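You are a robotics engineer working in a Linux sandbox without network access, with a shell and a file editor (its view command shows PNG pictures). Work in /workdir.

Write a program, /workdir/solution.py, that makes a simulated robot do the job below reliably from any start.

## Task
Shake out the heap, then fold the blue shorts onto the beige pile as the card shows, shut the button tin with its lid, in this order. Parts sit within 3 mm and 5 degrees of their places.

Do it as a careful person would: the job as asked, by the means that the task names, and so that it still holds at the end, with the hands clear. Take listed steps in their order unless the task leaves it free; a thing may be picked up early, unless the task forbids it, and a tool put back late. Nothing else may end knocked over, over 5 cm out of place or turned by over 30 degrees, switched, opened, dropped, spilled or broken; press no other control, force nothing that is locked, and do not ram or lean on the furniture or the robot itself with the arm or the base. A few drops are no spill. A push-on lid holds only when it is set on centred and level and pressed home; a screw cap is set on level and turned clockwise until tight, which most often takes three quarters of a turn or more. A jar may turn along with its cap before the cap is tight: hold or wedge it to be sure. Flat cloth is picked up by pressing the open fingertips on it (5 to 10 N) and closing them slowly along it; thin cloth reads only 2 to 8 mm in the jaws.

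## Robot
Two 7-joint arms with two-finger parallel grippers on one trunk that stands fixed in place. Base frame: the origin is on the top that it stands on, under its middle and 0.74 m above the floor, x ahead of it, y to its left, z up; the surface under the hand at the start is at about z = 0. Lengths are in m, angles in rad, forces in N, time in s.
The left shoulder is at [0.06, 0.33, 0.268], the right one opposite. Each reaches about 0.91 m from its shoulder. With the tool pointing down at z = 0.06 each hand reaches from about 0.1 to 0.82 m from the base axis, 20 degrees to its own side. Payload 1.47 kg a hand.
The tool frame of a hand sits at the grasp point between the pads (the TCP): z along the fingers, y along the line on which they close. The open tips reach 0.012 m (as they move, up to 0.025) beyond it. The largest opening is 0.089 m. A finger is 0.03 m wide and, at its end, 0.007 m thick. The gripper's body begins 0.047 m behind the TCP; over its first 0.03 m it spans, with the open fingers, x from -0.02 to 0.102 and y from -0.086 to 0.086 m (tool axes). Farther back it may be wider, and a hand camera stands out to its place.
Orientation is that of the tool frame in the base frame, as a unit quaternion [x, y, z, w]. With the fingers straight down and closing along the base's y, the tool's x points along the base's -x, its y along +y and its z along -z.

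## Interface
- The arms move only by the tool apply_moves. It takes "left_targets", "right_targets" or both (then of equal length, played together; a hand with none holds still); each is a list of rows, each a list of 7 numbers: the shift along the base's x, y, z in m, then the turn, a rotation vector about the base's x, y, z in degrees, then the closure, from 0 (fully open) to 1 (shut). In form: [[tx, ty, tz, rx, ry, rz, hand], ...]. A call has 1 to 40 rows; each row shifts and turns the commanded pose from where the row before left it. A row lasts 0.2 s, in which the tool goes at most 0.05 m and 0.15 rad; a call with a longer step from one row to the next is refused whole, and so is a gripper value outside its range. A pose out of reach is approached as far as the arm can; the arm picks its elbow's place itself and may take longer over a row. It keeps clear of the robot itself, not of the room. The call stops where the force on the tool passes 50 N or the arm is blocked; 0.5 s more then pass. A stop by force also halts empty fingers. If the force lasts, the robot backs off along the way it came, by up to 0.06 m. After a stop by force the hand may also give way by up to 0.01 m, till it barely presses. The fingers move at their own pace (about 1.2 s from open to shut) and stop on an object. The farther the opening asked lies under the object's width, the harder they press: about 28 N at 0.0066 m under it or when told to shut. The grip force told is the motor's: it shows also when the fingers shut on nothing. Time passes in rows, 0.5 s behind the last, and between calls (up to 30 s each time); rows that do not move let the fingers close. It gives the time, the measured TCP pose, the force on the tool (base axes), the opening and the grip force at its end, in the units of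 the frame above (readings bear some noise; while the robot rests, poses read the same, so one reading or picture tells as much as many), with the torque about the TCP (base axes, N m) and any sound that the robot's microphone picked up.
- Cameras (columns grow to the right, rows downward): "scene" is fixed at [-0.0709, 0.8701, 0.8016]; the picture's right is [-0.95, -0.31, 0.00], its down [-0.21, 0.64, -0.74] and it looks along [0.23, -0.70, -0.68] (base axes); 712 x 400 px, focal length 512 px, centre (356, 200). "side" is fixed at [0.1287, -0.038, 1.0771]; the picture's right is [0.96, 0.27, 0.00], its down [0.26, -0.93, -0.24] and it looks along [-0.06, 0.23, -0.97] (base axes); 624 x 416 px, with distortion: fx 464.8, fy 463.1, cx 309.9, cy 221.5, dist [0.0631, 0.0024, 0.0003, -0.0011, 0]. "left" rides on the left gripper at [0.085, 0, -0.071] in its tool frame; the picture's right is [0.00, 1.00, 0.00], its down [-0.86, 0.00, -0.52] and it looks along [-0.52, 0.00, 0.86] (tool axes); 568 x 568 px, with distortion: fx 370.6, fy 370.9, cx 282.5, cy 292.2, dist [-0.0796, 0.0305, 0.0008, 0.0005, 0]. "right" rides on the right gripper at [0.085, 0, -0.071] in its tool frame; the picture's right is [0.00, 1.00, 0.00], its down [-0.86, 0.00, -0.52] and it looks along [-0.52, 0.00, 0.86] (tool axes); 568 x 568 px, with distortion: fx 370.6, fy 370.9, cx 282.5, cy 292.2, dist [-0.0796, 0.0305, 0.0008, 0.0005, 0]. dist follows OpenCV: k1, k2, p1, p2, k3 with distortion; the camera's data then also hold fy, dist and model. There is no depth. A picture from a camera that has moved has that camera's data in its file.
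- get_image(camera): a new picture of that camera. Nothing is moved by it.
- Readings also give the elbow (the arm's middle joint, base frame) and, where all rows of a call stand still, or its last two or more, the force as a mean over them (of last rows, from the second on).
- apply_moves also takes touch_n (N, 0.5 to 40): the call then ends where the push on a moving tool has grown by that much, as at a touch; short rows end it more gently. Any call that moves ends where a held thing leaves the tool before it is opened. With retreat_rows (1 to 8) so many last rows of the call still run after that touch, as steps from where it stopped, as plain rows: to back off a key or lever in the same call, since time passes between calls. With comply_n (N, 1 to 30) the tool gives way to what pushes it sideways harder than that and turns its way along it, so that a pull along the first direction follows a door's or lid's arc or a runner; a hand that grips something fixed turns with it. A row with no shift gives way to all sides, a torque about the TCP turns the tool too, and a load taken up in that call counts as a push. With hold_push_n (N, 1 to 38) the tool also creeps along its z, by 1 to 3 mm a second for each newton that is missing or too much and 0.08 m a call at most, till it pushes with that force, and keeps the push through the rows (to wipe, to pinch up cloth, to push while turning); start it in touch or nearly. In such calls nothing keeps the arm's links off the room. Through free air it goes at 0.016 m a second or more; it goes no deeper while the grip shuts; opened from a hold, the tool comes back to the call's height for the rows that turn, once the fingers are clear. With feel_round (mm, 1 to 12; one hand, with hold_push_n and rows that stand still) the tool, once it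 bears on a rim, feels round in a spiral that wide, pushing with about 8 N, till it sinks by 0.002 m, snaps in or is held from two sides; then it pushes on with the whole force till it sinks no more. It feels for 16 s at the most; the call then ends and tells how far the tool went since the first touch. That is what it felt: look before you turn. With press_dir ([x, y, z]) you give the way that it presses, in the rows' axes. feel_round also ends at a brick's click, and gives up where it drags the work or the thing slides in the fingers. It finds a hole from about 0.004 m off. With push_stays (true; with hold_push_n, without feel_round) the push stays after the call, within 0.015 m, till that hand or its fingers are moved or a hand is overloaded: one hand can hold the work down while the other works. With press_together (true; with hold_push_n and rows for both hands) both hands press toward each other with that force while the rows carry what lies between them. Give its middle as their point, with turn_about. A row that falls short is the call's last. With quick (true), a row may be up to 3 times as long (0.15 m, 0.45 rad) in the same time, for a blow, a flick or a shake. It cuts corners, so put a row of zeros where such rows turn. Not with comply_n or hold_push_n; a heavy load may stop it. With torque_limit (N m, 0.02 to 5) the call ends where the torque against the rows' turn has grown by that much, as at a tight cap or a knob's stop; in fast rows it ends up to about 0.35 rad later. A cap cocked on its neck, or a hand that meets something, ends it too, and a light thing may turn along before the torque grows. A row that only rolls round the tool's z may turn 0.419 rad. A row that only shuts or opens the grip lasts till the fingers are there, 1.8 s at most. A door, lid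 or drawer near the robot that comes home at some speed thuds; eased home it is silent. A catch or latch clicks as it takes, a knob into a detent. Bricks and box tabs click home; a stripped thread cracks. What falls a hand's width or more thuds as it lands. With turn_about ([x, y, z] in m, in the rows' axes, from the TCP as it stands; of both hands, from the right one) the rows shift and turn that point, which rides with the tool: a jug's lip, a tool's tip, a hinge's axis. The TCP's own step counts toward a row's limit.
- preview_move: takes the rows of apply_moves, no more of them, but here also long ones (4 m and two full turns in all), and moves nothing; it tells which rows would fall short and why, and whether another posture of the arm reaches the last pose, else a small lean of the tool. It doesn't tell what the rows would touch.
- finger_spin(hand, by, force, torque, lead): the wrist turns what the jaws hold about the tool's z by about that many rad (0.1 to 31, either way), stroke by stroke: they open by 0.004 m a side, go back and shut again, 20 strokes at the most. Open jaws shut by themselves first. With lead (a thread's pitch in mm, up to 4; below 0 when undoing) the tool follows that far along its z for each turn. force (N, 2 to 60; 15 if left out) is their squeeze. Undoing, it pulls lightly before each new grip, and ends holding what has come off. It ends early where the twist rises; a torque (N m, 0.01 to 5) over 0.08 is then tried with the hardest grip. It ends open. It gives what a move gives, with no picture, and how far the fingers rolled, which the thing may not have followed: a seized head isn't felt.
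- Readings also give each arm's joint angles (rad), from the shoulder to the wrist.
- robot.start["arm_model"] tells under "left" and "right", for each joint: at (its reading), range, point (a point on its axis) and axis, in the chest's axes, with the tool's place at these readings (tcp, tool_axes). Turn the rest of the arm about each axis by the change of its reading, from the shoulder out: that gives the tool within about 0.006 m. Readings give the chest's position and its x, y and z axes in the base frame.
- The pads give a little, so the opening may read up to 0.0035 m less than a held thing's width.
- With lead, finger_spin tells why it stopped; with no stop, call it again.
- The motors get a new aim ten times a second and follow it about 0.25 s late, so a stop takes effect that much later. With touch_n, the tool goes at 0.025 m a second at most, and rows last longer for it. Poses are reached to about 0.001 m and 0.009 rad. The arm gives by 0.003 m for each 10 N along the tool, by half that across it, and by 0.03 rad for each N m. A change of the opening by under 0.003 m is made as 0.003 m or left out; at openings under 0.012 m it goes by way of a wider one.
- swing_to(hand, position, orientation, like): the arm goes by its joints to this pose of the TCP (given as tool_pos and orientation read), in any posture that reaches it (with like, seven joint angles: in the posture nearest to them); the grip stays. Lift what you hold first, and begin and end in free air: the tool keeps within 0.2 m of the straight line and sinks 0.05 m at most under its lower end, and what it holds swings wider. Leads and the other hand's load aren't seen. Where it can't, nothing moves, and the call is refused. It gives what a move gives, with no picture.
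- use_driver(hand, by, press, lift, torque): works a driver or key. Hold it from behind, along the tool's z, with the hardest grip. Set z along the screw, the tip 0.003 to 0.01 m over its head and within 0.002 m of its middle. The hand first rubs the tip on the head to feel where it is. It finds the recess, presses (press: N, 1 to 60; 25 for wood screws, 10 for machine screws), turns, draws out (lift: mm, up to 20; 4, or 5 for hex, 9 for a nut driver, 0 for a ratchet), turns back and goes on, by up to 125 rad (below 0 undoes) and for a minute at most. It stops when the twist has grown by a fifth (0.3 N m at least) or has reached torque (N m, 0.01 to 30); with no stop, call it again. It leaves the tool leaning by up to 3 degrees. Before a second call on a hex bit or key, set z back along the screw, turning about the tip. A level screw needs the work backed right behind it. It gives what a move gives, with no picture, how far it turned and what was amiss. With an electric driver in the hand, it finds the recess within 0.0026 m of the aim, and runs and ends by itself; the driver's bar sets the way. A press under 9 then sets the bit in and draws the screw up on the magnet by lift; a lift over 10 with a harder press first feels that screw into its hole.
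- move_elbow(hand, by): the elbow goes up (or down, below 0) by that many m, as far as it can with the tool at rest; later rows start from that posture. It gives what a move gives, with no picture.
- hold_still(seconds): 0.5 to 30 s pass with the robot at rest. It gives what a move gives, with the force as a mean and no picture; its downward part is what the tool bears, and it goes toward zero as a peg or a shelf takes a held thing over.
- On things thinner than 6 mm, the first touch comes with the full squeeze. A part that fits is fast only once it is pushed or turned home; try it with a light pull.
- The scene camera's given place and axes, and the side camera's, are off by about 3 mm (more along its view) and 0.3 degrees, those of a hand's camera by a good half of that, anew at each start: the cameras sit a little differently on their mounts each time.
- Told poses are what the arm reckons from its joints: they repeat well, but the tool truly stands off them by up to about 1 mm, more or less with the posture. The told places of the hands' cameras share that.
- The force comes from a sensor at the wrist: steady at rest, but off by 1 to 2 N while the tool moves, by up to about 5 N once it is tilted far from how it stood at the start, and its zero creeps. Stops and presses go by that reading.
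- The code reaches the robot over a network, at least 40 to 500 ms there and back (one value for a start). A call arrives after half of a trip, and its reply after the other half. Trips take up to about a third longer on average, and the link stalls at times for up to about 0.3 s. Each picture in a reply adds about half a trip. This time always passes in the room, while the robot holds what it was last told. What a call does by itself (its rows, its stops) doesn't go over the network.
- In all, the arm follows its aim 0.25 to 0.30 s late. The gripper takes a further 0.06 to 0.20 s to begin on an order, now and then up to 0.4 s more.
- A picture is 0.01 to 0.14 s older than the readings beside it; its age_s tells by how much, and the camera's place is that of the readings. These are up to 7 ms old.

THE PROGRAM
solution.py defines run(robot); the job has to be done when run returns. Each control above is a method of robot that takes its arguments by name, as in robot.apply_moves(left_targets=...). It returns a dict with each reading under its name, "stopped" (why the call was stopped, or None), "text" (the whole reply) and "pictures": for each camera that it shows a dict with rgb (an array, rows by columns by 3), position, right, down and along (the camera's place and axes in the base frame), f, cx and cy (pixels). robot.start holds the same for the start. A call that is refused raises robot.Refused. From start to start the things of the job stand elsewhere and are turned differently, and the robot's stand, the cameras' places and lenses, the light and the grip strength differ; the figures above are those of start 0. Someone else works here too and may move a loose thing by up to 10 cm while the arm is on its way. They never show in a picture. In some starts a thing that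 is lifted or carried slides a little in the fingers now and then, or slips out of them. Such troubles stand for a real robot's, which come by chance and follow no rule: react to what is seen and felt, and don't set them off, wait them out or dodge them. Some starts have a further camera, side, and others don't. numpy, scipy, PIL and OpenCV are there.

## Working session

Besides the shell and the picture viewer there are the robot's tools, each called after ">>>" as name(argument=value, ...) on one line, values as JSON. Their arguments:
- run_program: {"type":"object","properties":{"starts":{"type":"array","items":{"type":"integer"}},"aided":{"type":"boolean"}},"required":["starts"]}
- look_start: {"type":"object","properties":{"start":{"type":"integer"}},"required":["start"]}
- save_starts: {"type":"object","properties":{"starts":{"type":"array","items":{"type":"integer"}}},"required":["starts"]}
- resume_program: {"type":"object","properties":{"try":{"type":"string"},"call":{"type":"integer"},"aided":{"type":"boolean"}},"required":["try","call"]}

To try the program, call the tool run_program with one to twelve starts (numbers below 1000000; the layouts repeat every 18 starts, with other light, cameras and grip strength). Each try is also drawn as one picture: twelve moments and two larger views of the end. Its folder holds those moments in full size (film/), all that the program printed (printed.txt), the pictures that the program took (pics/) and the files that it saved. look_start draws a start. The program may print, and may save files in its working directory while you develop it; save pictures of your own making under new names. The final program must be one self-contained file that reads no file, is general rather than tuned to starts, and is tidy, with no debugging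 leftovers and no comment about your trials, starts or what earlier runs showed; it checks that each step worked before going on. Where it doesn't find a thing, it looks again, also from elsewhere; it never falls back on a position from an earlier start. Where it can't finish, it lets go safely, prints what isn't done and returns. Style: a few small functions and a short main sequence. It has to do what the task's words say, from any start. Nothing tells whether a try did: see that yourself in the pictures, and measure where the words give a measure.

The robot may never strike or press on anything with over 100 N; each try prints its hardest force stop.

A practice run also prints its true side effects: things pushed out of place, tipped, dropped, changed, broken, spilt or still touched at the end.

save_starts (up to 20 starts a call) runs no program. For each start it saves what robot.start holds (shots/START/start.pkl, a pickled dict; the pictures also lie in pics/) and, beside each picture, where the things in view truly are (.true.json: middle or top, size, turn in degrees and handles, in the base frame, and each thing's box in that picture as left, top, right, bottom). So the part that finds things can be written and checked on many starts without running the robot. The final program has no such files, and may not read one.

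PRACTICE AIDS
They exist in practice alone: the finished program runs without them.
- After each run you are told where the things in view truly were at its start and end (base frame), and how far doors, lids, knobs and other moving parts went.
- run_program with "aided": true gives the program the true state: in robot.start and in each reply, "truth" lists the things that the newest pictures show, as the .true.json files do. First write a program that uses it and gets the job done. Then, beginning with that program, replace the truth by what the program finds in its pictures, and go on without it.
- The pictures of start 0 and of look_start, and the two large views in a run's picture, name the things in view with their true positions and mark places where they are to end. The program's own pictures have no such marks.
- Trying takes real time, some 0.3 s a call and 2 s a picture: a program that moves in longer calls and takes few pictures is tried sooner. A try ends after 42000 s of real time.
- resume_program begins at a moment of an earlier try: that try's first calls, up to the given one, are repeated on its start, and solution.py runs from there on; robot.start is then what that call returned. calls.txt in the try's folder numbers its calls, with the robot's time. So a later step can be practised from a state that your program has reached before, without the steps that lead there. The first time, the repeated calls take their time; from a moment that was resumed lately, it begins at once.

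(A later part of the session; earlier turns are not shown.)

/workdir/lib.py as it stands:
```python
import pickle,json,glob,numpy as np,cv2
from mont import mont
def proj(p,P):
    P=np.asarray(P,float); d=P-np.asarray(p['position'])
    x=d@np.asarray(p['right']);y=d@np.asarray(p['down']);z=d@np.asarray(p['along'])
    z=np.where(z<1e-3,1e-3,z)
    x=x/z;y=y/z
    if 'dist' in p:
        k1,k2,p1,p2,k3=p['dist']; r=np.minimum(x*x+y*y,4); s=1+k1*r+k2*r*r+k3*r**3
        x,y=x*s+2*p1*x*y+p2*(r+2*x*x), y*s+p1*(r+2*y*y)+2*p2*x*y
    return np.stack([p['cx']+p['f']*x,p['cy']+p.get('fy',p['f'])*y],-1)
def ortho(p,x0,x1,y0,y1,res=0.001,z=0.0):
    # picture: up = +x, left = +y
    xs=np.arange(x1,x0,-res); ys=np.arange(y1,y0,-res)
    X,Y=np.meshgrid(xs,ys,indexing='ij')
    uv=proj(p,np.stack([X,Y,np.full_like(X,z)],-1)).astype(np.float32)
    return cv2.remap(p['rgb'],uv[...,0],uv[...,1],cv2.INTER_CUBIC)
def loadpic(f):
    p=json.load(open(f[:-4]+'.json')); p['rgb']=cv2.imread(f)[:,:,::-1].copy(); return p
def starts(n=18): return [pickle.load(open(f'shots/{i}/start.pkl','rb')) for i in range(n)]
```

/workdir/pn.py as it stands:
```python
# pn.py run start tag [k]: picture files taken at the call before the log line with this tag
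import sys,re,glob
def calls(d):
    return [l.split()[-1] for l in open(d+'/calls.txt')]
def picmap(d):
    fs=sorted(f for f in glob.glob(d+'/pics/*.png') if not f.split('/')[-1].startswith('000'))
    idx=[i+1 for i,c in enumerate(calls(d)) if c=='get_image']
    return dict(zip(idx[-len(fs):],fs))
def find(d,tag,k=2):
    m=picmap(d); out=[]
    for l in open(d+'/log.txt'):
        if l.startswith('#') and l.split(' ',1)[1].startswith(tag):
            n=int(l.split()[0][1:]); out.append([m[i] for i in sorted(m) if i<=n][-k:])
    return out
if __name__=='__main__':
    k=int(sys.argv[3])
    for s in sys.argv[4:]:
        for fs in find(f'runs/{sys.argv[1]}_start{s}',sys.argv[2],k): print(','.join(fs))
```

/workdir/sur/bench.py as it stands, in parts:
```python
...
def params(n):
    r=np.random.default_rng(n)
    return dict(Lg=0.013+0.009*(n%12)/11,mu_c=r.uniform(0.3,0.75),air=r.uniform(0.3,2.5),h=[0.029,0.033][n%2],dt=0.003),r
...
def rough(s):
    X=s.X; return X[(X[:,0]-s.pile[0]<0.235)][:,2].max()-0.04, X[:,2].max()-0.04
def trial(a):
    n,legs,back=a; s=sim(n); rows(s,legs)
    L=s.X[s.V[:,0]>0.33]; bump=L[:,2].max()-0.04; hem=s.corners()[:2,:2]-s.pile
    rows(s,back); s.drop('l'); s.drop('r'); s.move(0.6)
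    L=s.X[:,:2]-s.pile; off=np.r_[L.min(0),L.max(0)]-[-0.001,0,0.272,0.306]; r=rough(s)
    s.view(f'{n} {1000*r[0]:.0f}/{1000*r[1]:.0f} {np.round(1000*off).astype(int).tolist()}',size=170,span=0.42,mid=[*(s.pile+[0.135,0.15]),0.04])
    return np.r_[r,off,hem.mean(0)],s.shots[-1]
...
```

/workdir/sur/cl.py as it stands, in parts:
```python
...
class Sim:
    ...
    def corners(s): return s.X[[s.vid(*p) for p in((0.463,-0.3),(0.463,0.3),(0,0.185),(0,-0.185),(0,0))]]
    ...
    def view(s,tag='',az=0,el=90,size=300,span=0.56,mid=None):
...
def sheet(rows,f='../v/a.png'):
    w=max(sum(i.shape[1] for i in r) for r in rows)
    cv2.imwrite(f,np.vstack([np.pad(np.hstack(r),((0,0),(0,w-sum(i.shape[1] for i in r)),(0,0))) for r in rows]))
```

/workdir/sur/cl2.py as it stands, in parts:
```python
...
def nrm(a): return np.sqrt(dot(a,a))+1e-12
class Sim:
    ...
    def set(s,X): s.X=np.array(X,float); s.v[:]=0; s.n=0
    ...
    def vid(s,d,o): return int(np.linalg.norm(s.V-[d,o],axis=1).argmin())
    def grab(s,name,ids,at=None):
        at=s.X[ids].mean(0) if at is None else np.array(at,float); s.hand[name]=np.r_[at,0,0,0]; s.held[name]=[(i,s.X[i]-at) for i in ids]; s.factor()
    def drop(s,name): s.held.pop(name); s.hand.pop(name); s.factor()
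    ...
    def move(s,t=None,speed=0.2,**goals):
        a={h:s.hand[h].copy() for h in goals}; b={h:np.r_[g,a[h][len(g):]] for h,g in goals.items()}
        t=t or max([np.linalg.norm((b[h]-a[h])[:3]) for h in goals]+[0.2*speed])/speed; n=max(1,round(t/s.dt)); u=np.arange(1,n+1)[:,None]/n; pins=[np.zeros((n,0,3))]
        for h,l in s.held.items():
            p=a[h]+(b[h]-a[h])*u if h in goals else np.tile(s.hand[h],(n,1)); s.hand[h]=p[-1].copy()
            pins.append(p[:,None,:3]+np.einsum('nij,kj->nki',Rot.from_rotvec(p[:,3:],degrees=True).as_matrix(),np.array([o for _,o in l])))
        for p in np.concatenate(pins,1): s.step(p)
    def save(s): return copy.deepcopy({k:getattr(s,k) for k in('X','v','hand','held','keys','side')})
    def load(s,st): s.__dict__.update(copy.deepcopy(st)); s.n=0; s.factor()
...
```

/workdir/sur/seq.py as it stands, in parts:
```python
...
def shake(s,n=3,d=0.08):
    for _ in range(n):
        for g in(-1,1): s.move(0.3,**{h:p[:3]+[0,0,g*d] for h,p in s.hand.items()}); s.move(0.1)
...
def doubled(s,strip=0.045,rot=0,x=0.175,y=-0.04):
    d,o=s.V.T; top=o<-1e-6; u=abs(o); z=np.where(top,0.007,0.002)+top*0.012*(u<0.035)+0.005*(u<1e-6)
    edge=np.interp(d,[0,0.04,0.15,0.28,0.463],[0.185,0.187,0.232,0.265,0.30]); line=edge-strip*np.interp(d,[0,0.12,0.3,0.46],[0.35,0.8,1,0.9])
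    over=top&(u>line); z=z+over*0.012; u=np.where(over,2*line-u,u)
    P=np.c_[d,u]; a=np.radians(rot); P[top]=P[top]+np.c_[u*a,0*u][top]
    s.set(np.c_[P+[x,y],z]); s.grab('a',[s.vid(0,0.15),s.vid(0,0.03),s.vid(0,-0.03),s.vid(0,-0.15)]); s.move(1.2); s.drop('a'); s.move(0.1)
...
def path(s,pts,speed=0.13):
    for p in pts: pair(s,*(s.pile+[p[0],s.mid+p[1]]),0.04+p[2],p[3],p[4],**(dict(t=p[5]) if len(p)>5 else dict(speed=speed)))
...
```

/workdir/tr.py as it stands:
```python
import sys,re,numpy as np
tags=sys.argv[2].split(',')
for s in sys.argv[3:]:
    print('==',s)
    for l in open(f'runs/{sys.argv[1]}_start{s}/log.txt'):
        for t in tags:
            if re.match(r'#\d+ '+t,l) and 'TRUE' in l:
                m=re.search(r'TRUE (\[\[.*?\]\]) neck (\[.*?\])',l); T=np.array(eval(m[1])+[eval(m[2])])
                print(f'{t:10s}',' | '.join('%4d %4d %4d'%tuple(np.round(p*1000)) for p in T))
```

View /workdir/v/a.png

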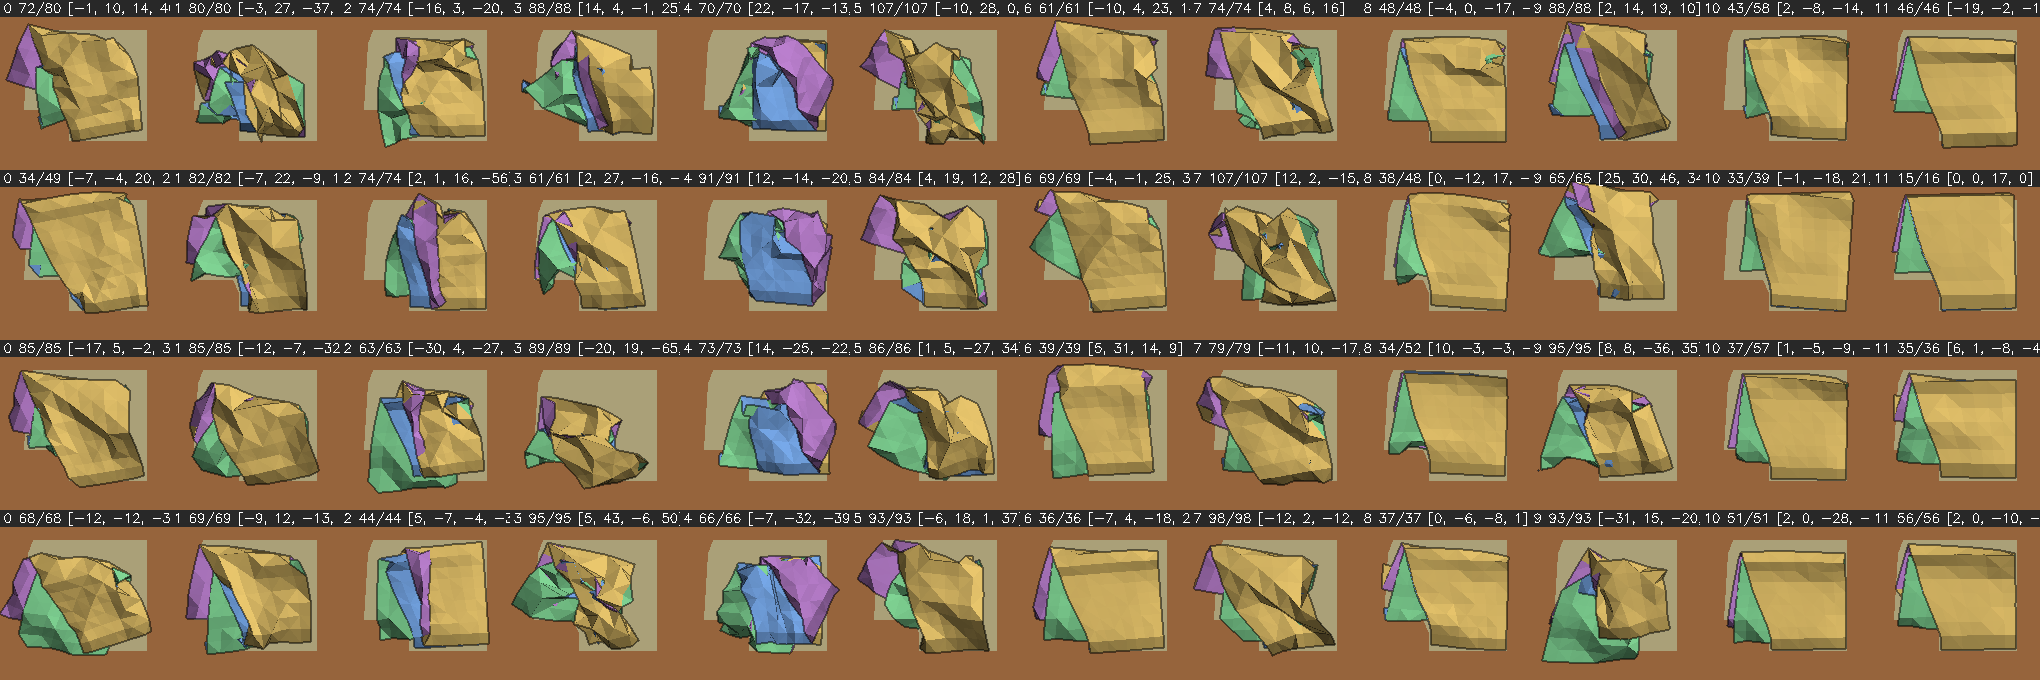

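```bash
cd /workdir/sur && cat > b2.py <<'E'
from bench import *
def near(s,p,r=0.03):
    """per layer, the two vertices nearest to p"""
    out=[]
    for g in(1,-1):
        D=np.hypot((s.X[:,0]-p[0])*1.5,s.X[:,1]-p[1])+(g*s.V[:,1]<-1e-6)+(s.X[:,2]<-0.01); out+=[int(i) for i in np.argsort(D)[:1]]
    return sorted(set(out))
def t(a):
    n,strip,lay=a; k,r=params(n); s=Sim(**k); doubled(s,strip,r.uniform(-3,3)); fold=0.255
    for h,o in(('l',0.235-strip*0.7),('r',0.01)): s.grab(h,near(s,[0.175+fold,-0.04+o]))
    a,b=s.hand['l'].copy(),s.hand['r'].copy(); ref=np.array([0.175,-0.04]); sp={h:s.hand[h][:2]-ref for h in'lr'}; reach=(sp['l'][0]+sp['r'][0])/2
    def go(org,back,z,**k): s.move(**{h:[*(org+sp[h]-[back,0]),z] for h in'lr'},**k)
    go(ref,0.03,0.18); go(ref,0.08,0.38); shake(s,2,0.06)
    def over(down,h,**k): go(s.pile+[0,0.005],reach-down,0.04+h,**k)
    over(0.1,reach+0.08,speed=0.25); s.move(0.6); over(-0.015,reach+0.03,t=1.0); s.move(0.6); over(0.03,reach-0.035,speed=0.23); over(reach-0.04,0.07,speed=0.14); over(reach+0.005,0.02,speed=0.1)
    s.drop('l'); s.drop('r'); s.move(0.6)
    L=s.X[:,:2]-s.pile; off=np.r_[L.min(0),L.max(0)]-[-0.001,0,0.272,0.306]; r=rough(s)
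    s.view(f'{1000*r[0]:.0f}/{1000*r[1]:.0f} {np.round(1000*off).astype(int).tolist()}'.replace(' ',''),size=170,span=0.42,mid=[*(s.pile+[0.135,0.15]),0.04])
    return s.shots[-1]
with Pool(2) as p: sheet([p.map(t,[(n,st,0) for n in range(12)],1) for st in(0,0.045)])
E
export OMP_NUM_THREADS=1 OPENBLAS_NUM_THREADS=1; time python3 b2.py
```

```text
real	1m55.672s
user	3m42.851s
sys	0m0.930s
```

View /workdir/v/a.png

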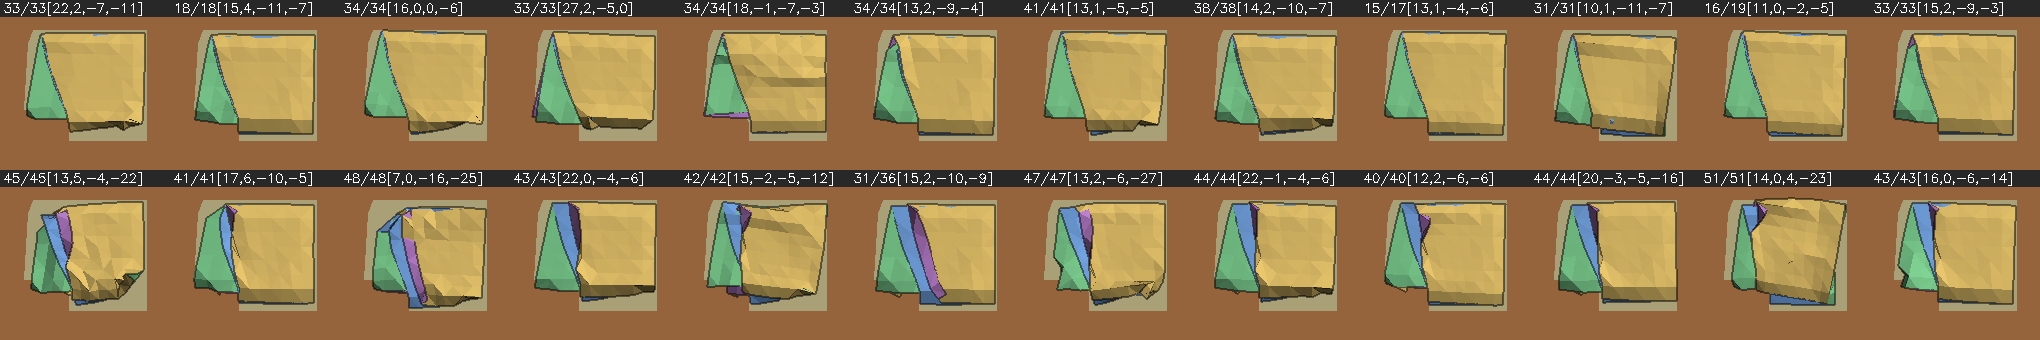

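```bash
cd /workdir && python3 dual.py "(0.1,0.56,-0.14,0.34)" 0.0013 5 $(python3 pn.py 018 doubled 2 0 1 2 3 4 5 6 8 9 11 17); cp v/a.png v/b.png; python3 fin.py 018 0 1 2 4 8 9 11 17; python3 tr.py 018 "doubled" 0 1 2 4 8 9 11 17 | paste - - | cut -c1-130;  grep -h "^#corners" runs/018_start{0,1,2,4,8,9,11,17}/log.txt
```

```text
== 0	doubled     541  228 -191 |  490  274 -175 |  222  242    5 |  234  275   23 |  200  107   24
== 1	doubled     531   27 -208 |  507  168 -239 |  264  153    8 |  285  173   23 |  235  -12   23
== 2	doubled     563  153 -134 |  514  215 -159 |  187  155    8 |  199  145   26 |  187  -24   19
== 4	doubled     581  114  -94 |  500  209  -91 |  167  112    7 |  173  123   18 |  170  -57   18
== 8	doubled     547  142 -109 |  503  209  -87 |  168  107    6 |  171  103   30 |  172  -64   18
== 9	doubled     544  175 -178 |  494  181 -151 |  205   99    2 |  233  105   35 |  210  -65   22
== 11	doubled     563  190 -118 |  512  272 -147 |  182  170    8 |  180  164   25 |  182  -10   14
== 17	doubled     573  177 -141 |  494  235 -125 |  202  154    5 |  202  154   26 |  195  -22   17
```

View /workdir/v/b.png

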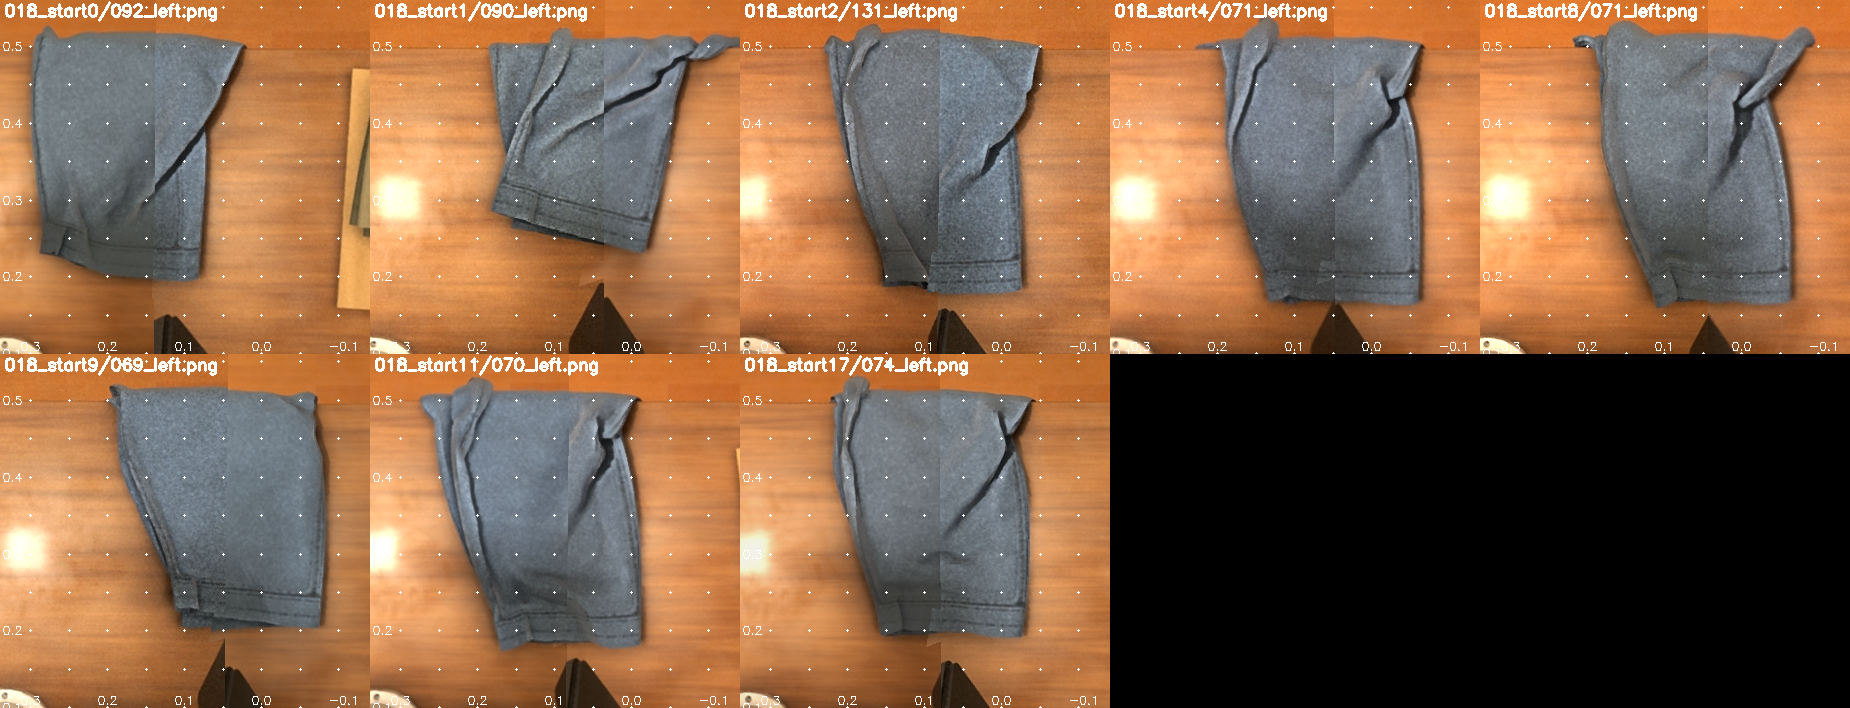

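View /workdir/v/a.png

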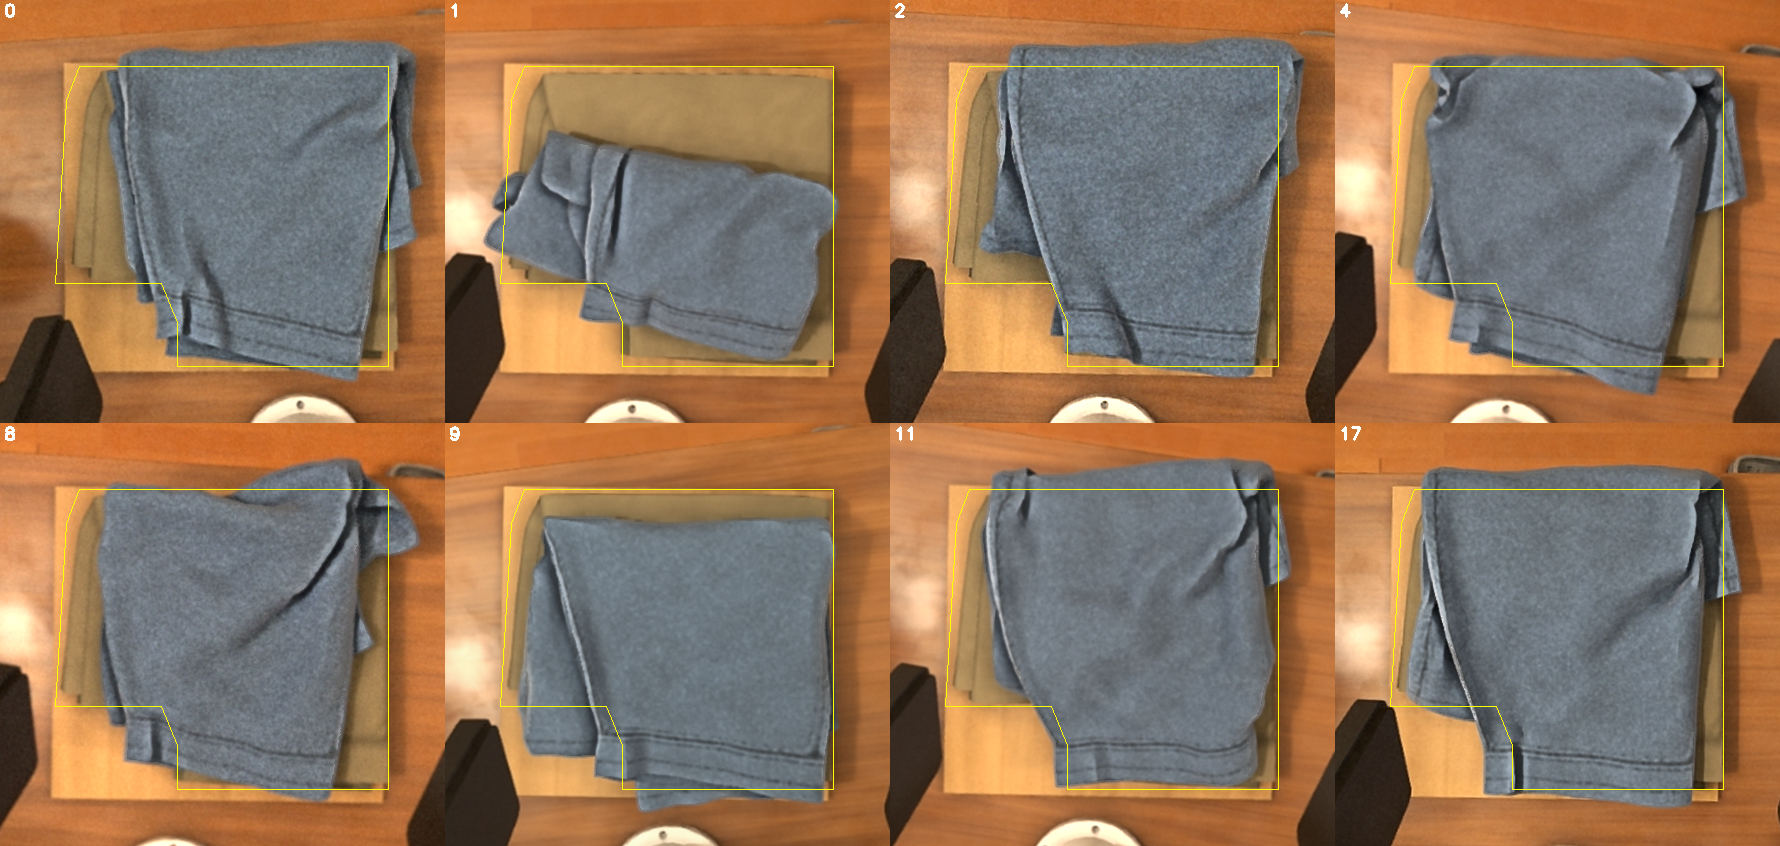

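```bash
cd /workdir/sur && cat > hb.py <<'E'
from seq import *
import os
def params(n):
    r=np.random.default_rng(100+n)
    return dict(Lg=0.012+0.007*(n%10)/9,mu_c=r.uniform(0.3,0.6),mu_t=0.35,air=r.uniform(0.3,2.5),h=[0.029,0.033][n%2],dt=0.003,pile=(0.19,r.uniform(-0.53,-0.42))),r
def make(n):
    k,r=params(n); s=Sim(**k); x,y=r.uniform(0.165,0.2),r.uniform(-0.05,0.02)
    X=np.c_[x+s.V[:,0],y+s.V[:,1],np.full(s.N,0.003)]; X[:,2]+=np.clip((s.pile[1]+0.40-X[:,1])/0.06,0,1)*0.04
    s.set(X); s.grab('r',list({s.vid(0.463,-0.3),s.vid(0.432,-0.295),s.vid(0.463,-0.27),s.vid(0.432,-0.265)})); s.grab('a',[s.vid(0,0.1),s.vid(0,-0.1)])
    R=Rot.from_euler('y',70*(1 if n%4<2 else -1),degrees=True)*Rot.from_euler('z',-45,degrees=True)
    s.move(0.8,r=[x+0.415,y-0.295,0.06,*R.as_rotvec(degrees=True)]); s.move(0.8); s.drop('a'); s.move(0.2)
    ids=[i for i,_ in s.held['r']]; s.drop('r'); s.grab('r',ids)
    return s.save()
def sim(n):
    s=Sim(**params(n)[0]); s.load(STATES[n]); s.k=n; return s
def take(s,down):
    c=s.corners(); o=(c[2]+c[3])[:2]/2; edge=np.interp(down,[0,0.04,0.15,0.28],[0.185,0.187,0.232,0.265]); inn=0.024*(s.k%3>0)
    s.grab('l',list({s.vid(down-0.014,-edge+inn),s.vid(down+0.014,-edge+inn)})); return o,edge
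def mismatch(s):
    top=np.flatnonzero(s.V[:,1]<-1e-6); m=cKDTree(s.V).query(s.V[top]*[1,-1])[1]; d=s.X[top]-s.X[m]; line=abs(s.V[top,0]-0.25)<0.04
    hip=line&(s.V[top,1]<-0.24)
    return np.r_[nrm(d)[line].max(),d[hip].mean(0)[:2],s.X[top][line,2].max()]
def trial(a):
    n,f,kw=a; s=sim(n); f(s,**kw); m=mismatch(s)
    s.view(f'{n} {np.round(1000*m).astype(int).tolist()}',size=200,span=0.46); return m,s.shots[-1]
def bench(variants,ns=range(10)):
    out=[]
    with Pool(2) as p:
        for f,kw in variants:
            R=p.map(trial,[(n,f,kw) for n in ns],1); M=1000*np.array([r[0] for r in R]); out.append([r[1] for r in R])
            print(f.__name__,kw,M[:,0].round().astype(int).tolist(),'hip',np.median(M[:,1:3],0).round(),flush=True)
    sheet(out)
def old(s,down=0.02,arc=(0.12,0.19)):
    o,e=take(s,down); a={h:s.hand[h][:2].copy() for h in'lr'}; b={'l':o+[down,e-0.03],'r':o+[0.41,0.265]}
    for t in(20,45,70,90,110,135,160,180):
        u=(1-np.cos(np.radians(t)))/2
        s.move(**{h:[*(a[h]+u*(b[h]-a[h])),0.02+0.04*(1-t/180)+k*np.sin(np.radians(t)),-25*min(t/30,1)*(h=='l')] for h,k in zip('lr',arc)})
    s.move(0.5); s.move(0.3,l=[*s.hand['l'][:2],0.012]); s.drop('r'); s.move(1.0)
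if os.path.exists('open.pk'): STATES=pickle.load(open('open.pk','rb'))
if __name__=='__main__':
    with Pool(2) as p: pickle.dump(p.map(make,range(20),1),open('open.pk','wb'))
E
cat > h1.py <<'E'
from hb import *
def tri(s,down=0.02,taut=0.0,top=(0.15,0.22),speed=0.2,over=0.0):
    o,e=take(s,down); a={h:s.hand[h][:3].copy() for h in'lr'}
    rest={h:s.V[[i for i,_ in s.held[h]]].mean(0)*[1,-1] for h in'lr'}; L=np.linalg.norm(rest['l']-rest['r'])+taut
    for u,z in((0.06,0.45),(0.25,0.85),(0.5,1),(0.85,0.25),(1+over,0.0),(1,0)):
        g={h:np.r_[a[h][:2]+u*(o+rest[h]-a[h][:2]),0.02+0.04*(1-min(u,1))+z*(k-0.04)] for h,k in zip('lr',top)}
        d=g['r']-g['l']; g['r'][0]=g['l'][0]+np.sqrt(L*L-d[1]**2-d[2]**2)
        s.move(l=[*g['l'],-25],r=g['r'],speed=speed)
    s.move(0.5); s.move(0.3,l=[*s.hand['l'][:2],0.012]); s.drop('r'); s.move(1.0)
if __name__=='__main__': bench([(old,{}),(tri,{}),(tri,dict(taut=0.006)),(tri,dict(down=0.13,top=(0.18,0.22)))])
E
export OMP_NUM_THREADS=1 OPENBLAS_NUM_THREADS=1; time python3 hb.py; time python3 h1.py
```

```text
old {} [78, 55, 75, 23, 84, 65, 10, 137, 81, 64] hip [-17.   2.]
tri {} [49, 66, 66, 72, 85, 71, 65, 73, 72, 71] hip [ -4. -63.]
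tri {'taut': 0.006} [81, 67, 63, 74, 86, 71, 61, 72, 63, 66] hip [  6. -61.]
tri {'down': 0.13, 'top': (0.18, 0.22)} [59, 68, 65, 76, 80, 48, 58, 86, 68, 59] hip [-12. -56.]
real	0m9.313s
user	0m17.769s
sys	0m0.095s

real	0m57.942s
user	1m52.281s
sys	0m0.133s
```

View /workdir/v/a.png

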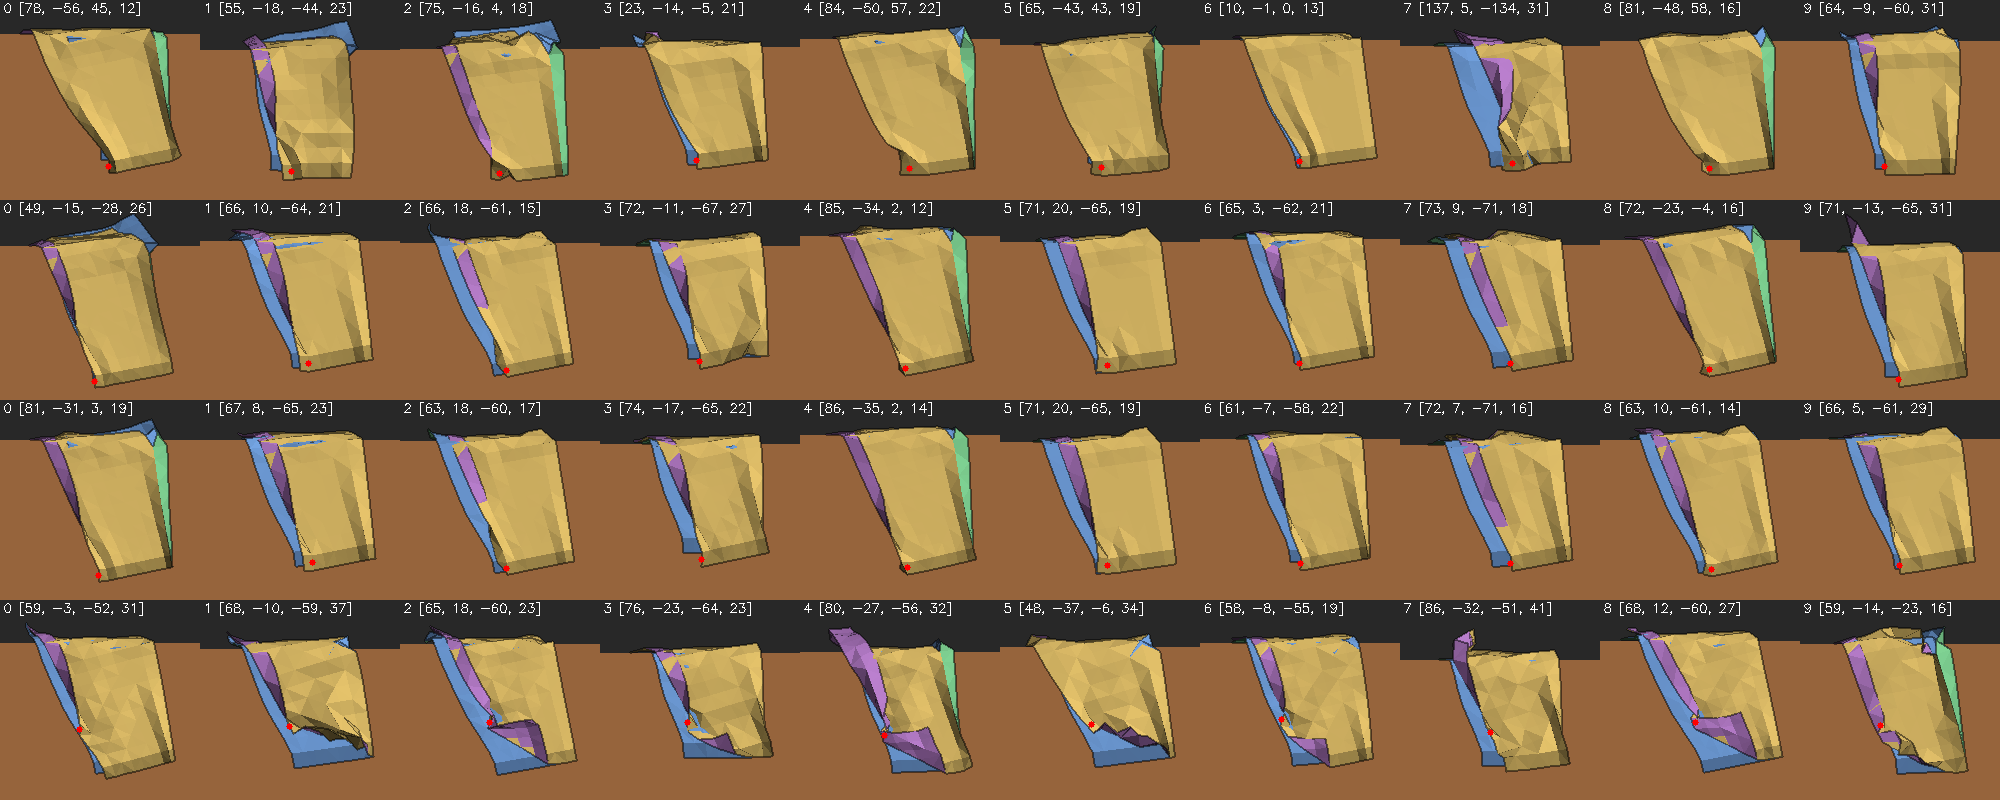

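```bash
cd /workdir; ls; wc -l main.py dev.py old/* sur/*.py; nproc
```

```text
band.py
base.py
core.py
crop.py
crop2.py
dbg.py
dev.py
dl.sh
dry.py
dry2.py
dual.py
e.py
e_kin.py
e_lid.py
fake.py
fake1.py
fin.py
hangs.py
kin.py
lg.py
lib.py
log.txt
main.py
mk.py
mock.py
mont.py
old
ov.py
pics
pile.py
pn.py
qs.py
res10.py
runs
seg.py
shots
solution.py
start0
sur
t.py
t2.py
tips.py
tr.py
v
   751 main.py
   141 dev.py
    40 old/band.py
   211 old/core.py
    33 old/dbg.py
   146 old/dev018.py
    16 old/dry.py
   267 old/e.py
    46 old/e_kin.py
    39 old/e_lid.py
   566 old/main012.py
   742 old/main018.py
   759 old/main019.py
   690 old/sol012.py
     8 sur/b1.py
    20 sur/b2.py
    43 sur/bench.py
   111 sur/cl.py
    95 sur/cl2.py
    10 sur/h1.py
    41 sur/hb.py
    65 sur/seq.py
    11 sur/t1.py
     4 sur/t2.py
     8 sur/t3.py
     7 sur/t4.py
    10 sur/t5.py
     7 sur/t6.py
  4887 total
2
```

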